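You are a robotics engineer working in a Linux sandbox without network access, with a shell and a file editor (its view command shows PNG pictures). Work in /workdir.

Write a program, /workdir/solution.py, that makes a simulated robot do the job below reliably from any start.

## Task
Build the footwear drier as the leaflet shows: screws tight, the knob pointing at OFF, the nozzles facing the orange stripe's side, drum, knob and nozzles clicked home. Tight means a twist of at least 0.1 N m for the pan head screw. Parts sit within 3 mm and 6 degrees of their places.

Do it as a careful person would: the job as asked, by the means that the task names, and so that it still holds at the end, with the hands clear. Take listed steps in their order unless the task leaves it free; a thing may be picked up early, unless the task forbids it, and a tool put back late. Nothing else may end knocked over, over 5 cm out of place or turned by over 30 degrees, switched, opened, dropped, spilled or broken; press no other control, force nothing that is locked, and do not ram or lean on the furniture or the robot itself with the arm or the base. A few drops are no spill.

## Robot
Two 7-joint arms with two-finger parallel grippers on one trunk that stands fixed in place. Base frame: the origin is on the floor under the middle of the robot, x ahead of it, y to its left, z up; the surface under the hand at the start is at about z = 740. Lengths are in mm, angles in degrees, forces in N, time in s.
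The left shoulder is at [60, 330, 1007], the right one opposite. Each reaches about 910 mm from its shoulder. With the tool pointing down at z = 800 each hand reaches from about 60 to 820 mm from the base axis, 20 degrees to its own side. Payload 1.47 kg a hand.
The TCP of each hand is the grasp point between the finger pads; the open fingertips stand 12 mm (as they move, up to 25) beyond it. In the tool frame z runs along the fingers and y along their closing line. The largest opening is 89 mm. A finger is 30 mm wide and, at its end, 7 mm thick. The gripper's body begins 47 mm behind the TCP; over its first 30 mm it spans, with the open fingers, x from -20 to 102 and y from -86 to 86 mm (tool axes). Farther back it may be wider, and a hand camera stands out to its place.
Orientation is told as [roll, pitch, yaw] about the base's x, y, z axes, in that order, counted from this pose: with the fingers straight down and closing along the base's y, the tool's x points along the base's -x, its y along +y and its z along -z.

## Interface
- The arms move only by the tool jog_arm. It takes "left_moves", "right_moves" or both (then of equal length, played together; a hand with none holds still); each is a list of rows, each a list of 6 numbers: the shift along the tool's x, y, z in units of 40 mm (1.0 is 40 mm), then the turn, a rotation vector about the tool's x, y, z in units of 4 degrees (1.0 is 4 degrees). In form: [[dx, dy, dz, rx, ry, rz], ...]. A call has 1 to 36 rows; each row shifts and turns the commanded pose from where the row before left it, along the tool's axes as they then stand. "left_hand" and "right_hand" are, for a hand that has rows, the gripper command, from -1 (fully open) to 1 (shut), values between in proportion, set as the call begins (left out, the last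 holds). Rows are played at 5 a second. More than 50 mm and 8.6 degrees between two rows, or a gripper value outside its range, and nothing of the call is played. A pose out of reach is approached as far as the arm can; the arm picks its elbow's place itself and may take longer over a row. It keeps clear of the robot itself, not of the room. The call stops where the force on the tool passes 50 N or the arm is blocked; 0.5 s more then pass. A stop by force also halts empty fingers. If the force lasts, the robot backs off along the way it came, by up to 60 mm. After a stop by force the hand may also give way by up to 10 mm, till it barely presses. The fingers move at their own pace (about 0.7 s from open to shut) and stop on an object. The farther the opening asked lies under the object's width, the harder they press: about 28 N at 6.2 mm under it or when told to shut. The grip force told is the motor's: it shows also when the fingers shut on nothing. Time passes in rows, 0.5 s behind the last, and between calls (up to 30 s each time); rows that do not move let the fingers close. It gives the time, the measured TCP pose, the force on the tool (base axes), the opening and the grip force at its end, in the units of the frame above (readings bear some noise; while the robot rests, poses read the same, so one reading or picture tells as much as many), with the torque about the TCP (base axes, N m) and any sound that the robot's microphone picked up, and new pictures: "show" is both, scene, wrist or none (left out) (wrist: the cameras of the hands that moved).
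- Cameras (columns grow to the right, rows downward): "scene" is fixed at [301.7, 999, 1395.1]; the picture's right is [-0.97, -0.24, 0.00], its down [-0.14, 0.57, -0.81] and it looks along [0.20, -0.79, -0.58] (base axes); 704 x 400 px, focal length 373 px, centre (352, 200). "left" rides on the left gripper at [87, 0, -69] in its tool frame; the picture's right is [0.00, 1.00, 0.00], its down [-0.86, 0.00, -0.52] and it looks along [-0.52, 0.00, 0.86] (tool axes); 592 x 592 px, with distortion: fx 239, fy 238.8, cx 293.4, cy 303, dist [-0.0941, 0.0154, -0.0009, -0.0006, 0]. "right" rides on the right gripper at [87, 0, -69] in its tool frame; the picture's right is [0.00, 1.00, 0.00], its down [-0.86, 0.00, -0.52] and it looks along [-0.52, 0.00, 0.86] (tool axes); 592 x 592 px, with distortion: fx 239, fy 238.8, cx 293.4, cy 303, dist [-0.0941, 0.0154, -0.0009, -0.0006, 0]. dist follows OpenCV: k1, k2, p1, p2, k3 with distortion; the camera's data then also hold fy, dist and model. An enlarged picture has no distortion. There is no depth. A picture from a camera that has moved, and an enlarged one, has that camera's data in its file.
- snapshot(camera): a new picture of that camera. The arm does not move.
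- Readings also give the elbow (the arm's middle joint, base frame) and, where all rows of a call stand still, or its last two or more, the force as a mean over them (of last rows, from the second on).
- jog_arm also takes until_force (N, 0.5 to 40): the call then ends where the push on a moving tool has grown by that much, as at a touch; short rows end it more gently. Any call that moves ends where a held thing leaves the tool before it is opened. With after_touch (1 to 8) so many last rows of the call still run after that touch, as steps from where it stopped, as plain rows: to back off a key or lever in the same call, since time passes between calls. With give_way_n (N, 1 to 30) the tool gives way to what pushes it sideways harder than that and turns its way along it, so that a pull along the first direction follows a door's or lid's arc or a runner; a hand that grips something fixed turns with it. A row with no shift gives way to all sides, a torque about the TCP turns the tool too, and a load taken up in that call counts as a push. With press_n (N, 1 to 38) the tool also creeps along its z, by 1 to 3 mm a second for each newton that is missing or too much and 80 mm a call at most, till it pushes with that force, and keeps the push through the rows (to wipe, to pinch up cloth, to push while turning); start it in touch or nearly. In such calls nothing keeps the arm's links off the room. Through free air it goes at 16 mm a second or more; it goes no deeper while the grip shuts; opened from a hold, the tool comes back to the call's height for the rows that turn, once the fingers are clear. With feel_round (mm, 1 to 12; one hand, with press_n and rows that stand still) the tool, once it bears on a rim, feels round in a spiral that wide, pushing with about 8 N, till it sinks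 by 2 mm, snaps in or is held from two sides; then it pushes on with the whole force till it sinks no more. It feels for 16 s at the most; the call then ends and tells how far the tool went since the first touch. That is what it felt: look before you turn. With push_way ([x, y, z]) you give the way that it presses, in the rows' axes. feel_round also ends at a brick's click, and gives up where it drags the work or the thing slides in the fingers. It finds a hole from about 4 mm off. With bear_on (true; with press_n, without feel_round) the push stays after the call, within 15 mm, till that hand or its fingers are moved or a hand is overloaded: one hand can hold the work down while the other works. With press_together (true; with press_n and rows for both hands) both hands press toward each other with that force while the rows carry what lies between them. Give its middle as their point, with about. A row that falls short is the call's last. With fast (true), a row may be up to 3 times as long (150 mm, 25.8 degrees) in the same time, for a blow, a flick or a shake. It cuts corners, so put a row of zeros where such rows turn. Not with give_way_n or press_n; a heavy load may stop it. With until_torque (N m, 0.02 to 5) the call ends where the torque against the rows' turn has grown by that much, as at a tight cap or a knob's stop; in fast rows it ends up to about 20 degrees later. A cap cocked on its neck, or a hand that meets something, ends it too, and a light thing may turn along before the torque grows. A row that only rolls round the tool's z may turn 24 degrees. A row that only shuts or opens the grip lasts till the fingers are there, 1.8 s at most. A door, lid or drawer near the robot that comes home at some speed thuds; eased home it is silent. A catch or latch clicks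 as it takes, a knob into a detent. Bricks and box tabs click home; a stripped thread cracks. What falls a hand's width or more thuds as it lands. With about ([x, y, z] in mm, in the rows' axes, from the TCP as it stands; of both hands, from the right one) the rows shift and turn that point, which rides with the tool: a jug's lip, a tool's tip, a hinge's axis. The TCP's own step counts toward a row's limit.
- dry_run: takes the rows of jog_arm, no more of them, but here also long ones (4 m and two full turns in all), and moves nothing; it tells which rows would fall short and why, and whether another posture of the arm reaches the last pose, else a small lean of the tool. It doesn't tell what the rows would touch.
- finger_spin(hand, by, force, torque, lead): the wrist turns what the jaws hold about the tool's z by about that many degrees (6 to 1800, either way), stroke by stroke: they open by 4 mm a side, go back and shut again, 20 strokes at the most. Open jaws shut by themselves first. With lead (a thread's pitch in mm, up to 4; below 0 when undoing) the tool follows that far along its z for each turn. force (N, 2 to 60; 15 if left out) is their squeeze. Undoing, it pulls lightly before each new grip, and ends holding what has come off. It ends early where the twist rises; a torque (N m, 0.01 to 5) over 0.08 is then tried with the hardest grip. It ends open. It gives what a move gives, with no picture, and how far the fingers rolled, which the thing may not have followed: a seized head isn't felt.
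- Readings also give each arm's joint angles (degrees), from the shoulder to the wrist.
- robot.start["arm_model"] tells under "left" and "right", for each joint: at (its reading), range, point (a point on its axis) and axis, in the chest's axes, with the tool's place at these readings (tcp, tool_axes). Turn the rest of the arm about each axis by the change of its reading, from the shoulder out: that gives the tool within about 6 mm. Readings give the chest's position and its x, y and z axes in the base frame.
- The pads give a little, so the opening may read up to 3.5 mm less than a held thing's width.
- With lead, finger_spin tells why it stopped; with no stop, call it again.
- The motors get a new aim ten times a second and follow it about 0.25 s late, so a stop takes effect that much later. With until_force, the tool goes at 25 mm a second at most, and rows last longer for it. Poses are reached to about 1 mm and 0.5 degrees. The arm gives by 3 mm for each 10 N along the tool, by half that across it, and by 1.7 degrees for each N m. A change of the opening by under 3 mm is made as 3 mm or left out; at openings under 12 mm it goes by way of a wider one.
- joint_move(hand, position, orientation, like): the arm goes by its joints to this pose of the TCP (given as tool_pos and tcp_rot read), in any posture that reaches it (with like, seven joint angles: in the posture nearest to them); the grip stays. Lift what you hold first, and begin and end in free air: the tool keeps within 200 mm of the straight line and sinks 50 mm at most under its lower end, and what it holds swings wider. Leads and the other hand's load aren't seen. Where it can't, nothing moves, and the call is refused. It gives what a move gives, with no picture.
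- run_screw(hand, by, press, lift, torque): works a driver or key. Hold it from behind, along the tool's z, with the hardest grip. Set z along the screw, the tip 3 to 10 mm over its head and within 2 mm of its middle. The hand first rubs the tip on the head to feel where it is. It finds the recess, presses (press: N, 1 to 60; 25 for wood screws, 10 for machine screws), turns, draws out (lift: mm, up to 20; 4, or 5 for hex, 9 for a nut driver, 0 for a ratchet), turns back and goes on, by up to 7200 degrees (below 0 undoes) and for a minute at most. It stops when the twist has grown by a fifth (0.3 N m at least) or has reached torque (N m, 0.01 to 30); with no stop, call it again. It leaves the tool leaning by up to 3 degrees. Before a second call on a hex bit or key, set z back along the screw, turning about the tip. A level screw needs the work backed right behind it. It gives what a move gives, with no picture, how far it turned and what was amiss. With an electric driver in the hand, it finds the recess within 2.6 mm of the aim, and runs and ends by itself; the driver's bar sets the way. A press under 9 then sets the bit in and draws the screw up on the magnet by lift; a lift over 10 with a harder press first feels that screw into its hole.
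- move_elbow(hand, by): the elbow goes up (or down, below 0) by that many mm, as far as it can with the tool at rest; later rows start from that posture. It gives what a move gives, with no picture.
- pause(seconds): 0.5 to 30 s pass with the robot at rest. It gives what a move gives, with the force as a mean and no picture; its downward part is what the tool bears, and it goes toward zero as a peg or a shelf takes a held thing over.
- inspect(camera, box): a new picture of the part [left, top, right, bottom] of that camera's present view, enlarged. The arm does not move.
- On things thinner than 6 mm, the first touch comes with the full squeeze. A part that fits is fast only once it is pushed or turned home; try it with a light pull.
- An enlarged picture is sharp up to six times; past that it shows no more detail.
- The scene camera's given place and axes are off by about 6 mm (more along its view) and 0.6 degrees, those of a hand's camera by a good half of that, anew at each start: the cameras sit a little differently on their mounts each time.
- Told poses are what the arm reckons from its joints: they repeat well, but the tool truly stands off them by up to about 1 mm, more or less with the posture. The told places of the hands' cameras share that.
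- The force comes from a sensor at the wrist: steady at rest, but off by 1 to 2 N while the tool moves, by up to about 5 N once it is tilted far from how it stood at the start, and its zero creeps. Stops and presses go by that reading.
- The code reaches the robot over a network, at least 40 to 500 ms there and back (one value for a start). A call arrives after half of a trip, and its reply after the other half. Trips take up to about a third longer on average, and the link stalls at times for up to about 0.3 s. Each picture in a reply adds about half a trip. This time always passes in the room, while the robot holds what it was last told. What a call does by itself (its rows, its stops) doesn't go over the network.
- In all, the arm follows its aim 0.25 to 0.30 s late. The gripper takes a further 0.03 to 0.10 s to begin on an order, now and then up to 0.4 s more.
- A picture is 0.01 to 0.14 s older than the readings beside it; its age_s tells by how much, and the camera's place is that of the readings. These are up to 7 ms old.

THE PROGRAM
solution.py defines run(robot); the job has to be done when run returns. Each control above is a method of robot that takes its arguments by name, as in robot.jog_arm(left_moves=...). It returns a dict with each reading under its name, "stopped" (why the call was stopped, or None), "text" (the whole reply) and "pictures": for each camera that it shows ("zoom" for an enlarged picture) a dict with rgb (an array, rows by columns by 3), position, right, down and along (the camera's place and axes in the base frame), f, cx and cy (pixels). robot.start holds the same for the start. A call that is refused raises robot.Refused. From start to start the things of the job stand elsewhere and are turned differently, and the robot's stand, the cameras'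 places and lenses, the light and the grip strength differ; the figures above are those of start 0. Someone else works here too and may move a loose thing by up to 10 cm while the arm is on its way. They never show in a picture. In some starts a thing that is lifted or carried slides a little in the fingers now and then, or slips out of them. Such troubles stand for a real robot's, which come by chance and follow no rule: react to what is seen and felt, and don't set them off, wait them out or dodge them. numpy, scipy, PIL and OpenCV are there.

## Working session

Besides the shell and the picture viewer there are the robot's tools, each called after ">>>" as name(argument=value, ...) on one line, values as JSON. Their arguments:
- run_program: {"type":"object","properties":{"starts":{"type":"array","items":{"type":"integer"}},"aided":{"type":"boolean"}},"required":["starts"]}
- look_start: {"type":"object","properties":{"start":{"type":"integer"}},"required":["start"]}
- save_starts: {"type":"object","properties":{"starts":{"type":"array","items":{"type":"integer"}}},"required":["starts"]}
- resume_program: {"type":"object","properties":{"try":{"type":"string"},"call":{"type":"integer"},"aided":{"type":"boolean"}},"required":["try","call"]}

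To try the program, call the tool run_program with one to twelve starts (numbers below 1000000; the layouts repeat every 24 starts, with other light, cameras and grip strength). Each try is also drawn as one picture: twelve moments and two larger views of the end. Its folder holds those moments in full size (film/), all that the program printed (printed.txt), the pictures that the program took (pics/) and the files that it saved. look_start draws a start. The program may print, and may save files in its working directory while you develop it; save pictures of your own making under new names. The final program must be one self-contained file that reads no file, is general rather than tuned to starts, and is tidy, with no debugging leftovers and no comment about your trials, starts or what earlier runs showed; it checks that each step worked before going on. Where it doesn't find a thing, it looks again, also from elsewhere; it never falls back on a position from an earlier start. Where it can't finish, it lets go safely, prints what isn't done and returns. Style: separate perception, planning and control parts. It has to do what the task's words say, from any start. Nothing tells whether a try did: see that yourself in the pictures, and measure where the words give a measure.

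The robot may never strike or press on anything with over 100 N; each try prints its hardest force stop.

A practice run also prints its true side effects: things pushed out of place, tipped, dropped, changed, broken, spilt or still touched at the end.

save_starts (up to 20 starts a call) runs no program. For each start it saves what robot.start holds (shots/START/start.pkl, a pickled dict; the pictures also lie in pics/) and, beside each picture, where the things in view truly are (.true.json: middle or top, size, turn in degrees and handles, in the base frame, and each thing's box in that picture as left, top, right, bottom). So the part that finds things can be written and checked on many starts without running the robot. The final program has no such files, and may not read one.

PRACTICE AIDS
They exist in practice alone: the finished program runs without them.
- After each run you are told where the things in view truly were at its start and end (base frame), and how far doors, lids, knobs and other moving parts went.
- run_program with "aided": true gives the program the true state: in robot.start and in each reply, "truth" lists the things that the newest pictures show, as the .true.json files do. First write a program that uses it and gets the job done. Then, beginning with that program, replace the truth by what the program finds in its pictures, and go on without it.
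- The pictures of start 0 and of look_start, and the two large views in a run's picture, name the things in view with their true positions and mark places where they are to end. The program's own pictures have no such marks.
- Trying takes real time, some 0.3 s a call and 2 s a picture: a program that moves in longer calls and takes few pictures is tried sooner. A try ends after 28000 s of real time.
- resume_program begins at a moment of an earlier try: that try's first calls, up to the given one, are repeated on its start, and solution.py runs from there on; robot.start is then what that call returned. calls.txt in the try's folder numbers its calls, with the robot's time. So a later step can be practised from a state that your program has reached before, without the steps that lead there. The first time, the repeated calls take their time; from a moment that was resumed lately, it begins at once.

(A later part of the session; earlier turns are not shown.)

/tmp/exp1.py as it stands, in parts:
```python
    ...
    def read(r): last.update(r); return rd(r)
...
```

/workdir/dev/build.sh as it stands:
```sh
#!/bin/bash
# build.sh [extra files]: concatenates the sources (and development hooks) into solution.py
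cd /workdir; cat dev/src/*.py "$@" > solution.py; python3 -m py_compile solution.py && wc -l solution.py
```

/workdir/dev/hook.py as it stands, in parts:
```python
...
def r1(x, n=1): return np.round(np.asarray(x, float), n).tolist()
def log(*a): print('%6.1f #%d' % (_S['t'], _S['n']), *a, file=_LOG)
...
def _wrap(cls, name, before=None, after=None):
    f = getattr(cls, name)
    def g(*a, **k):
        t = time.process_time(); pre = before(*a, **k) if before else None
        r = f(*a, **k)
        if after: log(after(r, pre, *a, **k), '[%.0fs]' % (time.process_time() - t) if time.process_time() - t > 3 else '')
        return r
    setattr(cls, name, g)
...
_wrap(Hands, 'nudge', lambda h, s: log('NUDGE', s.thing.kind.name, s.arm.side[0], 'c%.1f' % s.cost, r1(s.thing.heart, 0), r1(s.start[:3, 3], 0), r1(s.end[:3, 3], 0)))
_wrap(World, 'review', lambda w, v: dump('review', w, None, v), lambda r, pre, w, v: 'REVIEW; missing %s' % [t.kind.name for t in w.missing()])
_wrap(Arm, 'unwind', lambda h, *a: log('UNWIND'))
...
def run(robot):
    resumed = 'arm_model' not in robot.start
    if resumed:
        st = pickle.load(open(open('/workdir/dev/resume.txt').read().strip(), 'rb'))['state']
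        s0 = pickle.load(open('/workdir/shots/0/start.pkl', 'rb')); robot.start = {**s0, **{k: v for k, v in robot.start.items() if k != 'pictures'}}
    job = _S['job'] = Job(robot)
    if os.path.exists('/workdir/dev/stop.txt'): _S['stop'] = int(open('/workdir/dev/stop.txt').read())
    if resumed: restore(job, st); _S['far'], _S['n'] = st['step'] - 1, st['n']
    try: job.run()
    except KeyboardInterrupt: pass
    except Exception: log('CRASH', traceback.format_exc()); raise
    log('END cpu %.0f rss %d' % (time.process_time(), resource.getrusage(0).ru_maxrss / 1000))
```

```bash
cd /workdir; sed -n 1,330p dev/src/65_skills.py
```

```text
class Seat:
    """The place of a part on a base (a thing, or the part in another seat). Heights count from that place.

    entry   the height at which the part meets the seat's rim
    loose   the height at which it comes to rest, before it is clicked or screwed home
    let_go  the height down to which the fingers must be able to follow it, if it can drop the rest of the way
    leeway  by how much it may seem to stand too high, and to tilt, while it is not yet fast
    """

    def __init__(self, kind, base, place, entry, loose=0.0, let_go=None, leeway=(4, 6)):
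        self.kind, self._base, self.place = kind, base, place
        self.entry, self.loose, self.let_go, self.leeway = entry, loose, let_go, leeway
        self.thing, self.sunk = None, 0.0       # the part in it, and how far that has been screwed in

    @property
    def base(self):
        return self._base.thing if isinstance(self._base, Seat) else self._base

    @property
    def is_filled(self):
        return self.thing is not None and self.thing.base is self.base is not None

    @property
    def is_open(self):
        """Whether it is empty, and on a base that is in its place."""
        on_hand = self._base.is_filled if isinstance(self._base, Seat) else self._base.found
        return on_hand and not self.is_filled

    @property
    def home(self):
        return self.base.pose @ self.place

    @property
    def lowest(self):
        return self.loose if self.let_go is None else self.let_go

    @property
    def target(self):
        """The pose to which the hand brings the part."""
        return self.home @ shift(z=self.lowest)

    @property
    def rise(self):
        """How far above the target the hand takes its last look."""
        return self.entry - self.lowest + (37 if self.kind is NOZZLE else 22)

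    @property
    def skew(self):
        """The turn that would make its part point the right way."""
        return twist_of(inv(self.thing.pose) @ self.home)[5]

    def holds(self, thing):
        """Whether a part sits in the seat, loose or fast."""
        error = twist_of(inv(self.home) @ self.kind.turned_like(thing.pose, self.home))
        high, tilt = np.maximum(self.leeway, (4, 6)) if thing.fast else self.leeway
        return norm(error[:2]) < 3 and -7 < error[2] < self.loose + high and norm(error[3:5]) < tilt

    def take(self, thing):
        """Notes that the part is in the seat. One that can turn there keeps its heading."""
        yaw = twist_of(inv(self.home) @ thing.pose)[5] if self.kind in (KNOB, NOZZLE) else 0
        self.thing, thing.base = thing, self.base
        thing.local = self.place @ shift(z=0 if thing.fast else self.loose - self.sunk) @ turn(Z, yaw)


class Hands:
    """The skills of the two arms: looking for things, taking them, and putting them in place."""

    SURVEY = {"left": ((380, 700), (620, 580), (400, 420), (660, 300), (400, 130), (620, 60)),
              "right": ((400, -60), (640, -130), (640, -350), (400, -330))}
    PECKS = [(0, 0), (1, 0), (-1, 0), (0, 1), (0, -1), (2, 0), (-2, 0), (1, 1), (-1, -1), (1, -1), (-1, 1), (3, 0), (-3, 0)]
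    TORQUE, RECESS = 0.25, 5                    # N m to which a screw is tightened; how deep the driver sits in its head
    SCREW_NEARER = 0.9                          # how much nearer to the camera a held screw seems than it is

    def __init__(self, robot, world):
        self.world, self.arms = world, [Arm(robot, "left"), Arm(robot, "right")]
        self.shunned = []                               # tool poses at which something has gone wrong
        self.misses = collections.Counter()             # how often in a row each thing has not been got hold of
        self.pressed = []                               # the parts that have been pressed home
        self.holster_tries = 0                          # how often the screwdriver, as now held, has been taken there
        self.holster = Seat(DRIVER, world.one(JIG), HOLSTERED, entry=73)

    def planner(self, thing, **options):
        return Planner(self.world, thing, self.arms, self.shunned, **options)

    # ---- Travelling ----

    def _route(self, arm, goal, opening):
        points = [hand_cloud(round(width))[0][::3] for width in (arm.opening, opening) if width is not None]
        if arm.load is not None:
            points.append(load_points(arm.load.kind, inv(arm.load.local)))
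        relief = Relief(self.world.besides(arm.load), self.world.safe_floor())
        return route(arm.shoulder, relief, arm.aim, goal, np.vstack(points), arm.twist)

    def _follow(self, arm, poses, goal, opening):
        """Straight up, along the poses, and then warily straight down."""
        if gap(arm.aim, poses[0])[0] > 2:
            arm.move(poses[0])
        arm.move(*poses, opening=opening)
        arm.raise_elbow()
        if gap(arm.aim, goal)[0] > 0.5:
            arm.move(goal, until_force=12)

    def park(self, arm):
        if not arm.parked:
            poses = self._route(arm, arm.parking, None)
            if poses is not None:
                try:
                    self._follow(arm, poses, arm.parking, None)
                except Trouble:
                    if arm.bumped or arm.load is not None:
                        raise
            if gap(arm.pose, arm.parking)[0] > 10 or not arm.raise_elbow() or arm.wound_up:
                arm.unwind(arm.parking)
            arm.parked = True

    def travel(self, arm, goal, opening=None):
        """Takes the hand over all things to the goal. The other arm makes room first."""
        for other in self.arms:
            if other is not arm or (arm.wound_up and arm.load is None):
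                self.park(other)
        poses = self._route(arm, goal, opening)
        if poses is None:
            self.park(arm)
            poses = self._route(arm, goal, opening)
        if poses is None:
            raise Trouble(f"the {arm.side} hand has no way to its goal")
        arm.parked = False
        self._follow(arm, poses, goal, opening)

    # ---- Looking ----

    def look(self, arm, *clouds):
        """The hand's view, and enlarged views of the clouds of points."""
        view = arm.look()
        label_colours(view, arm.table_hue)
        self.world.blank_room(view)
        self.world.notice_gone(view)
        return [view] + [enlarged for points in clouds for enlarged in arm.enlarge(view, points)]

    def survey(self, offset=(0, 0), yaw=180):
        """Views of the whole table, for each arm."""
        views = {arm: [] for arm in self.arms}
        for arm in self.arms:
            for place in self.SURVEY[arm.side]:
                pose = pointing_down((*np.add(place, offset), TABLE + 320), yaw, 28)
                if np.isfinite(Posture(arm.shoulder, pose[None]).strain(lenient=1)[0]):
                    self.travel(arm, pose, Arm.WIDEST)
                    views[arm].append(arm.look())
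        return views

    def first_survey(self):
        """Surveys the table, and learns from it how each camera sits and what colour it gives the table."""
        world, by_arm = self.world, self.survey()
        for arm, views in by_arm.items():
            arm.mount = fit_mount(views, arm.mount, arm.opening)
            arm.table_hue = table_hue(views)
            for view in views:
                label_colours(view, arm.table_hue)
        everything = sum(by_arm.values(), [])
        world.outline_table(everything)
        world.discover(everything, (EASEL, CASE, PLATE, RACK))
        for (arm, views), kinds in zip(by_arm.items(), ((CASE, PLATE), (CASE, RACK))):
            bodies = [thing for thing in world.besides() if thing.kind in kinds]
            if bodies:
                arm.mount = arm.mount @ fit_tilt(bodies, views, inv(arm.mount)[:3, 3])
        for view in everything:
            world.blank_room(view)
        for thing in world.besides():
            thing.pose = Search(thing.kind, everything, world.besides(thing)).refine(thing.pose, 2.0)[0]
        return everything

    def later_survey(self, offset=(0, 0), yaw=180):
        by_arm = self.survey(offset, yaw)
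        for arm, views in by_arm.items():
            for view in views:
                label_colours(view, arm.table_hue)
                self.world.blank_room(view)
                self.world.notice_gone(view)
        return sum(by_arm.values(), [])

    def face(self, thing, earlier=()):
        """Brings a hand to see a thing from a good side, other than that of the earlier views. Returns its arm, if any."""
        for _ in range(3):
            arm, tool = plan_view(self.world, thing, self.arms, self.shunned, [view.eye for view in earlier])
            try:
                if arm is not None:
                    with self.shunning(tool):
                        self.travel(arm, tool, Arm.WIDEST)
                return arm
            except Trouble:
                if any(each.bumped for each in self.arms):
                    raise
        return None

    def overlook(self, thing, earlier, *clouds):
        arm = self.face(thing, earlier)
        return [] if arm is None else self.look(arm, *clouds or [thing.corners()])

    def examine(self, thing):
        """Looks closely at where a thing is thought to be, and from further sides as long as doubt remains."""
        views = self.overlook(thing, []) if thing.kind in (CASE, PLATE) else []
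        for _ in range(3):
            earlier, before = views[-2:], thing.heart
            views = earlier + self.overlook(thing, earlier)
            if len(views) == len(earlier):
                return
            merit = self.world.locate(thing, views)
            settled, plain = norm(thing.heart - before) < 15, thing.kind.is_at_rest(thing.pose)
            if (plain and merit > (World.SURE if settled else 0.72)) or (earlier and settled):
                return

    def comb(self, screw, spot):
        """Looks for a screw round about a spot, in one enlarged view after another, and examines the likeliest finds."""
        screw.pose = moved(screw.pose, spot - screw.heart)
        arm, zooms, finds = self.face(screw), [], []
        if arm is not None:
            view, = self.look(arm)
            for place in self.world.screw_places(screw, view, spot):
                if len(zooms) < 24 and not any(zoom.frames(place, 80) for zoom in zooms):
                    zooms += arm.enlarge(view, place[None])
                    finds.append(ScrewSearch(zooms[-1:], self.world.besides()).best(self.world.over_table))
        for pose, merit in sorted(finds, key=lambda find: -find[1])[:3]:
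            if merit > World.FAINT and not screw.found:
                screw.pose = pose
                self.examine(screw)

    def _try_places(self, thing, views, refuted, count):
        """Examines up to so many of the places where the views seem to show a missing thing."""
        for _ in range(count):
            pose, merit = (None, 0) if thing.found else self.world.search(thing, views, away_from(refuted))
            if merit > 0:
                thing.pose = pose
                self.examine(thing)
                if not thing.found:
                    refuted.append(carry(pose, thing.kind.heart))

    def track_down(self, views):
        """Takes in what the views show of the missing things, and examines the likely places of the rest."""
        case, refuted = self.world.one(CASE), collections.defaultdict(list)
        self.world.discover(views, INVENTORY)
        for thing in self.world.missing():
            self._try_places(thing, views, refuted[thing.kind], 2)
            if thing.kind is SCREW:
                for spot in self.world.screw_haunts():
                    if not thing.found:
                        self.comb(thing, spot)
                self._try_places(thing, views, refuted[SCREW], 4)
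            if case.found and not thing.found:
                thing.pose = case.pose @ shift(z=LEDGE)
                self.examine(thing)

    def find_missing(self):
        """Looks for each missing thing where it was last, and then all over the table from new sides."""
        for thing in self.world.missing():
            if thing.local is not None:
                self.examine(thing)
                if thing.kind is SCREW and not thing.found:
                    self.comb(thing, thing.heart)
        for offset, yaw in (((0, 0), 180), ((-30, 90), 150), ((20, -90), 210)):
            if self.world.missing():
                self.track_down(self.later_survey(offset, yaw))
        if self.world.missing():
            raise Trouble(f"the {self.world.missing()[0].kind.name} cannot be found")

    # ---- Taking and putting ----

    def grasp(self, move):
        """Takes hold of a thing. Returns False, without doing so, if it is not where the move expects it."""
        arm, thing = move.arm, move.thing
        with self.shunning(move.start @ move.grip):
            self.travel(arm, shift(z=HOVER) @ move.start @ move.grip, pick_opening(move.width))
            views = self.look(arm, thing.corners())
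            if thing.base is None:
                self.world.locate(thing, views)
            elif not self.world.refit(thing, views):
                raise Trouble(f"the {thing.kind.name} is not where it was")
            start = thing.kind.turned_like(thing.pose, move.start)
            distance, angle = gap(start @ shift(*thing.kind.heart), move.start @ shift(*thing.kind.heart))
            if not thing.found or distance > 4 or angle > 5:
                if thing.found and thing.base is None and not thing.kind.is_at_rest(thing.pose):
                    self.examine(thing)
                return False
            self.misses[thing] += 1
            self._descend(arm, thing, start @ move.grip)
            arm.set_opening(0)
            least = 2.5 if thing.kind is SCREW else move.width - 4.5            # a screw may be caught by its shank
            if not least < arm.opening < move.width + 3:
                width = arm.opening
                arm.set_opening(pick_opening(move.width))
                raise Trouble(f"the fingers shut to {width:.0f} mm on the {thing.kind.name}")
        error = twist_of(inv(start @ move.grip) @ arm.pose) * (1, 0, 1, 0, 1, 0)        # the pads settle the rest
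        thing.base, thing.local, arm.load = arm, inv(move.grip @ pose_of(error)), thing
        self.holster_tries = self.misses[thing] = 0
        return True

    @contextlib.contextmanager
    def shunning(self, tool):
        """Keeps later plans away from this pose of the tool, if trouble arises."""
        try:
            yield
        except Trouble:
            self.shunned.append(tool)
            raise

    def _descend(self, arm, thing, tool):
        """Lowers the open hand round a thing. Where the fingertips must all but touch the ground, it feels for it."""
        clearance = carry(tool, hand_cloud(round(arm.opening))[0])[:, 2].min() - thing.corners()[:, 2].min()
        arm.move(shift(z=HOVER - 10) @ tool)
        if clearance < 2 and thing.base is None and not arm.touch(shift(z=2) @ tool, 8, 5):
            if arm.touch(shift(z=-clearance - 2.5) @ tool, 3, 0.5) and arm.pose[2, 3] < tool[2, 3] + 2:
                tool = shift(z=arm.pose[2, 3] + max(clearance, 0.8) - tool[2, 3]) @ tool
        arm.touch(tool, 8, 5)
        if gap(arm.pose, tool)[0] > 3:
            arm.bumped = True
            raise Trouble(f"the hand met something on its way down to the {thing.kind.name}")

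    def release(self, arm, base=None):
        """Opens the fingers a little and lifts them clear."""
        arm.load.ride_on(base)
        arm.load = None
        arm.set_opening(release_opening(arm.opening + 1))
        arm.rise(10, stride=5)
        arm.rise(HOVER - 10)

    def deliver(self, move, seat=None):
        """Carries the held thing to the move's goal; if it has slid too far for that, it is set down elsewhere."""
        arm, thing = move.arm, move.thing
        for _ in range(4):
```

```bash
cd /workdir; sed -n 330,600p dev/src/65_skills.py; cat runs/042_start18/printed.txt; cat runs/042_start18/log.txt
```

```text
        for _ in range(4):
            rise = seat.rise if move.final else HOVER
            self.travel(arm, shift(z=rise) @ move.goal @ move.grip)
            foot = thing.corners()[thing.corners()[:, 2] < thing.corners()[:, 2].min() + 50]
            views = self.look(arm, np.vstack([foot, foot - move.final * rise * Z]))
            if not self.world.refit_held(thing, views):
                break
            if move.final and not self.world.refit(seat.base, views):
                if seat is self.holster:
                    self.world.locate(seat.base, views)
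                raise Trouble(f"the {seat.base.kind.name} is not where it was")
            goal = thing.kind.turned_like(seat.target, move.goal) if move.final else move.goal
            distance, angle = gap(goal @ inv(thing.local), move.goal @ move.grip)
            if distance < 6 and angle < 4:
                return self.insert(arm, seat, goal) if move.final else self.set_down(arm, goal)
            planner = self.planner(thing)
            move = move.final and planner.direct(seat.target, seat.rise) or planner.aside()
            if move is None:
                break
        raise Trouble(f"the {thing.kind.name} sits badly in the fingers")

    def set_down(self, arm, goal):
        """Lowers the held thing till it touches, and lets go. If that is not where it should, it has to be sought."""
        thing, tool = arm.load, goal @ inv(arm.load.local)
        arm.move(shift(z=HOVER - 10) @ tool, until_force=6)
        for height, force, stride in ((4, 6, 5), (-4, 3, 0.7), (-60, 3, 2)):
            if arm.touch(shift(z=height) @ tool, force, stride):
                break
        as_planned = gap(arm.pose, tool)[0] < 6 and thing.kind.is_at_rest(goal)
        self.release(arm)
        thing.pose, thing.found = goal, as_planned

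    def nudge(self, stroke):
        """Pushes or drags a thing. It and its neighbours must then be sought anew."""
        arm = stroke.arm
        self.shunned.append(stroke.start)
        self.misses[stroke.thing] = 0
        self.travel(arm, shift(z=25) @ stroke.start, stroke.opening)
        if arm.touch(shift(z=-8 * stroke.on_top) @ stroke.start, 3, 1):
            arm.touch(shift(z=-1.2 if stroke.on_top else 0.8) @ arm.aim, 8, 1)
        arm.touch(shift(z=arm.aim[2, 3] - stroke.end[2, 3]) @ stroke.end, 8, 3)
        arm.rise(15, stride=5)
        for thing in self.world.loose():
            thing.found = norm(thing.heart - stroke.thing.heart) > stroke.thing.shape.radius + 30

    def rake(self, screw, fetch):
        """Pushes a screw along with the tip of the held screwdriver, till the fingers could take it with ease."""
        arm, driver = fetch.arm, fetch.thing
        self.travel(arm, fetch.goal @ fetch.grip)
        seen = self.world.refit_held(driver, self.look(arm, carry(driver.pose, np.outer((-20, 40), Z))))
        for _ in range(10):
            stroke = seen and screw.found and plan_stroke(self.world, screw, [arm], self.shunned)
            if not stroke:
                return
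            self.nudge(stroke)
            views = self.look(arm, np.array([screw.heart, driver.pose[:3, 3]]))
            seen, held = self.world.refit_held(driver, views), driver.local
            self.world.locate(screw, views)
            driver.pose = self.holster.home
            ease, driver.local = min(costs.min() for costs in self.planner(screw).picks.values()), held
            if ease < 3:
                return

    def insert(self, arm, seat, goal):
        """Lowers the held part into its seat, and checks that it is in. A nozzle wobbles, and is checked once clicked."""
        thing, tool = arm.load, shift(z=-seat.lowest) @ goal @ inv(arm.load.local)
        arm.snapped = False
        with self.shunning(tool):
            self._feel_for_seat(arm, seat, tool)
            thing.fast = arm.snapped
            self.release(arm)
            seat.take(thing)
            if thing.kind is not NOZZLE or thing.fast:
                self.confirm(arm, seat)

    def _feel_for_seat(self, arm, seat, tool):
        """Lowers the part again and again, round about the tool's pose, until it is in or too tight to come back out."""
        small = seat.let_go is not None
        sight = unit(arm.load.heart - carry(arm.pose, arm.mount[:3, 3])) * (1, 1, 0)
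        steps = np.array([unit(sight), np.cross(Z, unit(sight))]) * (1.0 if small else 1.8)
        clear, rim = seat.entry + 15, seat.entry
        for peck in self.PECKS:
            aim = moved(tool, peck @ steps - small * self.SCREW_NEARER * sight)
            arm.move(shift(z=clear) @ aim, stride=10)
            if self._lower_lightly(arm, seat, aim) if small else self._lower_firmly(arm, seat, aim, rim):
                return
            height = arm.height_over(tool)
            clear, rim = max(height, seat.entry) + 4, np.clip(height, rim, seat.entry + 4)
            if arm.touch(shift(z=clear + 1 - height) @ arm.aim, 20, 3):
                return
        raise Trouble(f"the {seat.kind.name} does not go into its seat")

    @staticmethod
    def _lower_lightly(arm, seat, aim):
        """Lowers a part that the least force would swing in the fingers, as far as it goes. Returns whether it is in."""
        arm.touch(shift(z=seat.entry + 3) @ aim, 3, 2)
        arm.touch(shift(z=seat.loose - 0.5) @ aim, 2, 0.5)
        return arm.height_over(aim) < seat.entry - 2.3

    @staticmethod
    def _lower_firmly(arm, seat, aim, rim):
        """Lowers a part, and presses harder once it is past the rim. Returns whether it has gone in."""
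        arm.touch(shift(z=seat.lowest - 1) @ aim, 4, 1.5)
        arm.press(6, 2.5)
        if arm.height_over(aim) < -12:
            arm.move(shift(z=seat.entry + 15) @ aim, stride=10)
            raise Trouble(f"the {seat.kind.name} has given way in the fingers")
        if arm.height_over(aim) > rim - 2:
            return False
        for force in (14, 22) if seat.kind in (FILTER, NOZZLE) else (14,):
            if arm.height_over(aim) > seat.loose + 1 + 2 * (force > 14):
                arm.press(force, 3)
        arm.ease()
        return arm.height_over(aim) < (seat.entry - 2 if seat.kind is NOZZLE else seat.loose + 4)

    def is_seated(self, seat, views):
        """Whether the views show the part in its seat. If they do not seem to, it is looked at from two more sides."""
        thing = seat.thing
        for attempt in range(3):
            if attempt:
                views = self.overlook(thing, views) + views[:2 * (attempt - 1)]
            before = thing.local
            seated = self.world.measure(thing, views, doubting=True) and seat.holds(thing)
            thing.local = thing.local if seated else before
            seat.take(thing)
            if seated:
                return True
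        return False

    def confirm(self, arm, seat):
        if not self.is_seated(seat, self.look(arm, seat.thing.corners())):
            raise Trouble(f"the {seat.kind.name} is not in its seat")

    def check(self, stand, seats):
        """Looks whether the case or the jig is still in its place, and all that shows of the parts seated on it."""
        def showing():
            return (seat for seat in seats
                    if seat.is_filled and seat.thing.rides_on(stand) and not self.world.is_covered(seat.thing))

        views = self.overlook(stand, [], stand.corners(), *(seat.thing.corners() for seat in showing()))
        plate = self.world.one(PLATE)
        if not self.world.refit(plate if plate.base is stand else stand, views[:1]):
            self.examine(stand)
        for seat in showing():
            thing, before = seat.thing, seat.thing.local
            zooms = sorted((view for view in views[1:] if view.frames(thing.corners()).all()), key=lambda view: view.focal)
            if stand.found and not self.is_seated(seat, views[:1] + zooms[-1:]):
                thing.ride_on(None)
                self.examine(thing)
                if thing is plate:
                    self.examine(stand)
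            elif gap(before, thing.local)[1] < 4:       # it was measured from closer by
                thing.local = before

    def click(self, seat):
        """Presses a part home with the shut fingertips till it clicks, or for a second time with all force."""
        thing = seat.thing
        arm, tool = plan_press(self.arms, Relief(self.world.besides()), carry(thing.pose, thing.kind.height * Z))
        if arm is None:
            raise Trouble(f"no hand can press on the {thing.kind.name}")
        self.travel(arm, shift(z=25) @ tool, 0)
        arm.snapped, arm.idle_force = False, 0.0
        touched = arm.touch(shift(z=-12) @ tool, 3, 1.5)
        if touched:
            for force in (12, 22, 31, 38, 38):
                if not arm.snapped:
                    arm.press(force, 2.5)
            arm.ease()
        sunk = -arm.height_over(tool)
        arm.rise(10, stride=5)
        arm.rise(HOVER - 20)
        thing.fast = arm.snapped or (touched and thing in self.pressed and sunk > seat.loose - 2)
        self.pressed.append(thing)
        seat.take(thing)
        self.confirm(arm, seat)
        if not thing.fast:
            raise Trouble(f"the {thing.kind.name} has not clicked")

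    def straighten(self, seat):
        """Turns a seated part till it points the right way."""
        thing = seat.thing
        for _ in range(4):
            move = abs(seat.skew) > 2.5 and self.planner(thing).direct(thing.pose @ turn(Z, seat.skew), 0)
            if not move:
                break
            if self.grasp(move):
                try:
                    move.arm.move(thing.pose @ turn(Z, seat.skew) @ inv(thing.local), stride=2)
                finally:
                    self.release(move.arm, seat.base)
                self.confirm(move.arm, seat)
        if abs(seat.skew) > 5:
            raise Trouble(f"the {thing.kind.name} does not point the right way")

    def drag(self, arm, path):
        """Draws the held case along the path, with the gripped wall a little off the table."""
        case, grip = arm.load, inv(arm.load.local)
        try:
            for pose in path:
                if arm.touch(shift(z=3) @ pose @ grip, 25, 5):
                    break
            arm.touch(shift(z=-3) @ arm.aim, 10, 1)
        finally:
            self.release(arm)
            case.pose = upright(case.pose)
        self.examine(case)

    def drive(self, move, seat):
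        """Sets the held screwdriver on a screw and turns it. The screw is fast if it is then tight and down."""
        arm, driver, screw = move.arm, move.thing, seat.thing
        self.travel(arm, shift(z=20) @ move.goal @ move.grip)
        views = self.look(arm, np.vstack([screw.corners(), driver.pose[:3, 3] + 30 * Z]))
        if not self.world.refit_held(driver, views) or not self.world.measure(screw, views):
            raise Trouble("the screw and the screwdriver's tip are not both seen")
        seat.take(screw)
        plumb = pointing_down((0, 0, 0), heading(-arm.aim[:3, 0]))
        on_head = moved(plumb, carry(screw.pose, SCREW.height * Z) - carry(plumb, driver.local[:3, 3]))
        arm.move(shift(z=15) @ on_head)
        arm.move(shift(z=6) @ on_head, stride=5)
        stopped = next(filter(None, (arm.run_screw(self.TORQUE) for _ in range(8))), "")
        lowest = arm.pose
        arm.rise(8, stride=4)
        arm.rise(22)
        views = self.look(arm, np.vstack([screw.corners(), driver.pose[:3, 3] + 30 * Z]))
        self.world.refit_held(driver, views)
        proud = carry(inv(seat.home) @ lowest, driver.local[:3, 3])[2] + self.RECESS - SCREW.height
        seat.sunk = np.clip(seat.loose - proud, 0, seat.loose)
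        seat.take(screw)
        screw.fast = self.world.measure(screw, views) and "grown" in stopped and proud < 2.5
        seat.base.fast |= screw.fast
        seat.take(screw)

    def free(self, arm):
        """Leaves the hand empty: the screwdriver goes back to its holster, a part onto the table."""
        thing = arm.load
        if thing is None:
            return
        arm.pause()
        if arm.is_empty():
            arm.load = None
            return self.world.lose(thing)
        seen = self.world.refit_held(thing, self.look(arm, thing.corners()))
        planner = self.planner(thing)
        if thing.kind is DRIVER and seen and self.holster.is_open and self.holster_tries < 3:
            move = planner.direct(self.holster.target, self.holster.rise)
            if move:
                self.holster_tries += 1
                return self.deliver(move, self.holster)
        move = planner.aside() or planner.anyhow()
        if move is None:
            raise Trouble(f"there is no room to set the {thing.kind.name} down")
        self.travel(arm, shift(z=HOVER) @ move.goal @ move.grip)
        self.set_down(arm, move.goal)
        thing.found &= seen

    def back_off(self):
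        """Lifts the hands that have run into something. Returns whether there were any."""
        bumped = [arm for arm in self.arms if arm.bumped]
        for arm in bumped:
            with contextlib.suppress(Trouble):
                arm.rise(40, stride=10)
            arm.bumped = False
        return bool(bumped)
Traceback (most recent call last):
  File "solution.py", line 3219, in run
    job = _S['job'] = Job(robot)
                      ~~~^^^^^^^
  File "solution.py", line 2882, in __init__
    self.hands = Hands(robot, self.world)
                 ~~~~~^^^^^^^^^^^^^^^^^^^
  File "solution.py", line 2352, in __init__
    self.world, self.arms = world, [Arm(robot, "left"), Arm(robot, "right")]
                                    ~~~^^^^^^^^^^^^^^^
  File "solution.py", line 2148, in __init__
    picture = robot.start["pictures"][side]
              ~~~~~~~~~~~~~~~~~~~~~~~^^^^^^
KeyError: 'left'
```

```bash
cd /workdir; python3 - <<'E'
s=open('dev/hook.py').read()
s=s.replace("resumed = 'arm_model' not in robot.start","resumed = robot.start.get('time_s', 0) > 1")
s=s.replace("_wrap(World, 'review'","_wrap(Hands, 'rake', lambda h, s, f: log('RAKE', r1(s.heart, 0)))\n_wrap(World, 'review'")
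open('dev/hook.py','w').write(s)
E
dev/build.sh dev/hook.py; sed -n 340,356p runs/034_start18/calls.txt | cut -c1-200; grep -n "STEP 11" -A12 runs/034_start18/log.txt | cut -c1-220 | head -40; grep -n "STEP 10" -A30 runs/034_start18/log.txt | cut -c1-220 | head -60
```

```text
3226 solution.py
340 642.2 s snapshot
341 642.4 s inspect
342 643.8 s jog_arm
343 645.8 s jog_arm
344 649.5 s jog_arm
345 651.0 s jog_arm
346 652.2 s jog_arm
347 653.4 s jog_arm
348 654.5 s pause
349 654.6 s snapshot
350 654.9 s inspect
351 661.3 s jog_arm
352 669.4 s jog_arm
353 673.8 s jog_arm
354 678.2 s jog_arm
355 679.2 s jog_arm
356 681.8 s jog_arm
211: 654.5 #350 STEP 11 install screw cpu 65 rss 310
212- 654.5 #350  plan NONE screw 
213- 654.5 #350  plan NONE screw 
214- 654.5 #350  plan NONE screw 
215- 654.5 #350  plan NONE screw 
216- 654.5 #350  plan NONE screw 
217- 654.5 #350  plan NONE screw 
218- 654.5 #350  plan NONE screw 
219- 654.5 #350  plan NONE screw 
220- 654.5 #350  plan NONE screw 
221- 654.5 #350 NUDGE screw l c3.6 [422.0, 543.0, 757.0] [414.0, 545.0, 785.0] [399.0, 571.0, 785.0]
222- 669.4 #352    . l jog_ until=12 [413.9, 546.0, 815.0] F [-0.4, 0.4, 0.5] o 0.0   
223- 673.8 #353    . l jog_ until=3 [414.1, 545.6, 796.6] F [0.1, 0.4, 0.4] o 0.0   
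180: 564.6 #302 STEP 10 install screw cpu 61 rss 310
181- 564.6 #302  plan NONE screw 
182- 564.6 #302  plan ok 
183- 564.6 #302 GRASP screw l c14.5 w20 lean 0/0 tw 48/0 [522.0, 601.0, 766.0]->[573.0, 635.0, 766.0] 
184- 580.8 #305    . l jog_ until=12 [522.8, 601.1, 836.7] F [0.1, -0.2, -0.1] o 27.6   
185- 582.0 #308   locate screw 0.78 at [521.0, 600.0, 745.0] d[0.8, -0.9, 0.0, 2.5, -0.0, -0.0] ERR[-0.7, -1.6, 0.5] tilt 79/79 
186- 586.8 #310    . l jog_ until=8 [523.4, 599.5, 768.9] F [-0.1, -0.1, -0.4] o 27.6   
187- 589.4 #311    . l jog_ until=3 [523.4, 599.3, 765.1] F [-0.2, -0.2, 0.4] o 27.6 TOUCH  
188- 590.2 #312    . l jog_ until=8 [521.9, 599.7, 766.1] F [0.0, 0.3, -0.2] o 27.6   
189- 591.2 #313   grasped True o 20.3 
190- 597.6 #318   held screw [0.85, 0.86] d[-0.2, 0.7, -0.2, -0.1, 0.2, 0.0] ERR[-1.4, -0.7, 0.1] tilt 79/80 
191- 599.1 #319    . l jog_ until=6 [573.1, 634.2, 826.8] F [0.0, 0.0, -0.4] o 20.3   
192- 602.1 #320    . l jog_ until=6 [573.3, 634.9, 770.7] F [0.1, 0.0, -0.3] o 20.3   
193- 604.6 #321    . l jog_ until=3 [573.6, 634.4, 767.1] F [-0.2, 0.1, 0.1] o 20.3 TOUCH  
194- 608.6 #324  plan ok 
195- 608.6 #324 GRASP screw l c6.9 w11 lean 56/22 tw -135/55 [563.0, 651.0, 768.0]->[582.0, 284.0, 828.0] FINAL
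196- 617.7 #328   locate screw 0.76 at [573.0, 639.0, 745.0] d[0.8, 2.6, -0.0, -0.3, -0.0, 0.0] ERR[-1.0, 1.4, 0.5] tilt 79/79 
197- 622.5 #330    . l jog_ until=8 [564.1, 653.9, 769.1] F [0.2, -0.8, -1.0] o 19.2   
198- 625.5 #331    . l jog_ until=3 [563.8, 654.0, 766.1] F [0.4, -0.7, -0.1] o 19.2 TOUCH  
199- 626.3 #332    . l jog_ until=8 [563.7, 653.8, 767.1] F [0.4, -0.6, -1.3] o 19.2   
200- 627.3 #333   grasped True o 10.4 
201- 641.0 #338    . l jog_ until=12 [582.1, 283.4, 854.8] F [0.3, -0.3, -0.7] o 10.4   
202- 642.1 #341   held screw [0.79, 0.81] d[0.1, -0.0, -0.2, -0.1, 0.5, 0.0] ERR[-0.1, 0.7, 1.6] tilt 1/1 
203- 642.1 #341     refit case True 0.68 d[-0.5, 0.1, 0.2, -0.0, 0.0, -0.1] ERR[-0.2, -0.9, 1.0] tilt 0/0 yaw+0 
204- 642.1 #341     refit plate True 0.79 d[-0.4, 0.0, 0.2, -0.0, 0.0, -0.1] ERR[-0.1, -0.9, 0.6] tilt 0/0 yaw+0 
205- 642.1 #341  insert: tool z at place 817.2 entry 16.0 loose 6.0 idle -0.8
206- 645.8 #343    . l jog_ until=3 [581.4, 283.7, 836.8] F [0.2, -0.5, -0.7] o 10.4   
207- 649.5 #344    . l jog_ until=2 [581.7, 283.6, 829.9] F [0.2, -0.4, -1.0] o 10.4   
208- 654.5 #350     refit case True 0.68 d[-0.0, -0.2, -0.3, 0.0, -0.0, -0.0] ERR[-0.2, -1.1, 0.8] tilt 0/0 yaw+0 
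209- 654.5 #350     refit plate True 0.76 d[0.1, -0.1, -0.2, -0.0, -0.0, -0.0] ERR[0.0, -1.0, 0.4] tilt 0/0 yaw+0 
210- 654.5 #350   measure screw [0.68, 0.68, 0.76, 0.74] d[0.2, -0.4, -0.8, -0.5, 1.2, -0.0] ERR[-0.7, -1.2, -0.2] tilt 1/0 
```

>>> resume_program(try="034_start18", call=348, aided=true)

```text
start 18: the program ran to its end; ended at 655 s after 0 calls; force stops 0; side effects: none; picture: runs/043_start18/film.png
truly, at the start (base frame, mm): drier case middle [626.0, 160.0, 769.0], turned -91.0 degrees; blower motor middle [629.0, 319.0, 755.0], turned 142.0 degrees; clockwork timer middle [534.0, 321.0, 771.0], turned 88.0 degrees; air filter middle [444.0, 40.0, 760.0], turned -26.0 degrees; heater block middle [456.0, -57.0, 760.0], turned -46.0 degrees; heater block middle [633.0, -81.0, 760.0], turned 153.0 degrees; socket plate middle [636.0, 535.0, 755.0], turned 88.0 degrees; scent pod middle [759.0, 252.0, 752.0], turned -52.0 degrees; long pipe middle [821.0, -196.0, 830.0], turned -95.0 degrees; long pipe middle [827.0, -132.0, 830.0], turned -95.0 degrees; short pipe middle [513.0, -288.0, 790.0], turned -27.0 degrees; short pipe middle [750.0, 39.0, 790.0], turned 144.0 degrees; blower drum middle [429.0, 251.0, 748.0], turned -27.0 degrees; pan head screw middle [421.0, 541.0, 756.0], turned -180.0 degrees; timer knob middle [412.0, 376.0, 748.0], turned -29.0 degrees; air nozzle middle [658.0, -3.0, 755.0], turned 168.0 degrees
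truly, at the end (base frame, mm): drier case middle [549.0, 174.0, 769.0], turned -106.0 degrees; clockwork timer middle [503.0, 188.0, 779.0], turned -16.0 degrees; socket plate middle [549.0, 174.0, 807.0], turned -106.0 degrees; scent pod middle [759.0, 252.0, 752.0], turned -52.0 degrees; long pipe middle [821.0, -196.0, 830.0], turned -95.0 degrees; long pipe middle [827.0, -132.0, 830.0], turned -95.0 degrees; short pipe middle [513.0, -288.0, 790.0], turned -27.0 degrees; short pipe middle [750.0, 39.0, 790.0], turned 144.0 degrees; pan head screw middle [577.0, 266.0, 798.0], turned 95.0 degrees; timer knob middle [412.0, 376.0, 748.0], turned -29.0 degrees; air nozzle middle [658.0, -3.0, 755.0], turned 168.0 degrees; air nozzle middle [549.0, -106.0, 755.0], turned 142.0 degrees; air nozzle middle [552.0, -214.0, 755.0], turned 26.0 degrees; air nozzle middle [695.0, -268.0, 755.0], turned 124.0 degrees; cross screwdriver middle [466.0, 530.0, 854.0], turned -81.0 degrees; tool stand middle [447.0, 495.0, 782.0], turned -76.0 degrees
```

```bash
cd /workdir; cat runs/043_start18/printed.txt; cat runs/043_start18/log.txt | cut -c1-250
```

```text
   0.0 #350 STEP 11 install screw cpu 5 rss 149
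   0.0 #350 END cpu 5 rss 149
```

```bash
cd /workdir; echo 12 > dev/stop.txt
```

```text
(no output)
```

>>> resume_program(try="034_start18", call=348, aided=true)

```text
start 18: the program ran to its end; ended at 1018 s after 188 calls; force stops 0; side effects: none; picture: runs/044_start18/film.png
truly, at the start (base frame, mm): drier case middle [626.0, 160.0, 769.0], turned -91.0 degrees; blower motor middle [629.0, 319.0, 755.0], turned 142.0 degrees; clockwork timer middle [534.0, 321.0, 771.0], turned 88.0 degrees; air filter middle [444.0, 40.0, 760.0], turned -26.0 degrees; heater block middle [456.0, -57.0, 760.0], turned -46.0 degrees; heater block middle [633.0, -81.0, 760.0], turned 153.0 degrees; socket plate middle [636.0, 535.0, 755.0], turned 88.0 degrees; scent pod middle [759.0, 252.0, 752.0], turned -52.0 degrees; long pipe middle [821.0, -196.0, 830.0], turned -95.0 degrees; long pipe middle [827.0, -132.0, 830.0], turned -95.0 degrees; short pipe middle [513.0, -288.0, 790.0], turned -27.0 degrees; short pipe middle [750.0, 39.0, 790.0], turned 144.0 degrees; blower drum middle [429.0, 251.0, 748.0], turned -27.0 degrees; pan head screw middle [421.0, 541.0, 756.0], turned -180.0 degrees; timer knob middle [412.0, 376.0, 748.0], turned -29.0 degrees; air nozzle middle [658.0, -3.0, 755.0], turned 168.0 degrees
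truly, at the end (base frame, mm): drier case middle [550.0, 174.0, 769.0], turned -106.0 degrees; clockwork timer middle [503.0, 188.0, 779.0], turned -16.0 degrees; socket plate middle [550.0, 173.0, 807.0], turned -106.0 degrees; scent pod middle [759.0, 252.0, 752.0], turned -52.0 degrees; long pipe middle [821.0, -196.0, 830.0], turned -95.0 degrees; long pipe middle [827.0, -132.0, 830.0], turned -95.0 degrees; short pipe middle [513.0, -288.0, 790.0], turned -27.0 degrees; short pipe middle [750.0, 39.0, 790.0], turned 144.0 degrees; pan head screw middle [577.0, 266.0, 798.0], turned 95.0 degrees; pan head screw middle [523.0, 81.0, 798.0], turned -61.0 degrees; timer knob middle [412.0, 376.0, 748.0], turned -29.0 degrees; air nozzle middle [658.0, -3.0, 755.0], turned 168.0 degrees; air nozzle middle [549.0, -106.0, 755.0], turned 142.0 degrees; air nozzle middle [552.0, -214.0, 755.0], turned 26.0 degrees; air nozzle middle [695.0, -268.0, 755.0], turned 124.0 degrees; pipe stand middle [830.0, -100.0, 756.0], turned -95.0 degrees
```

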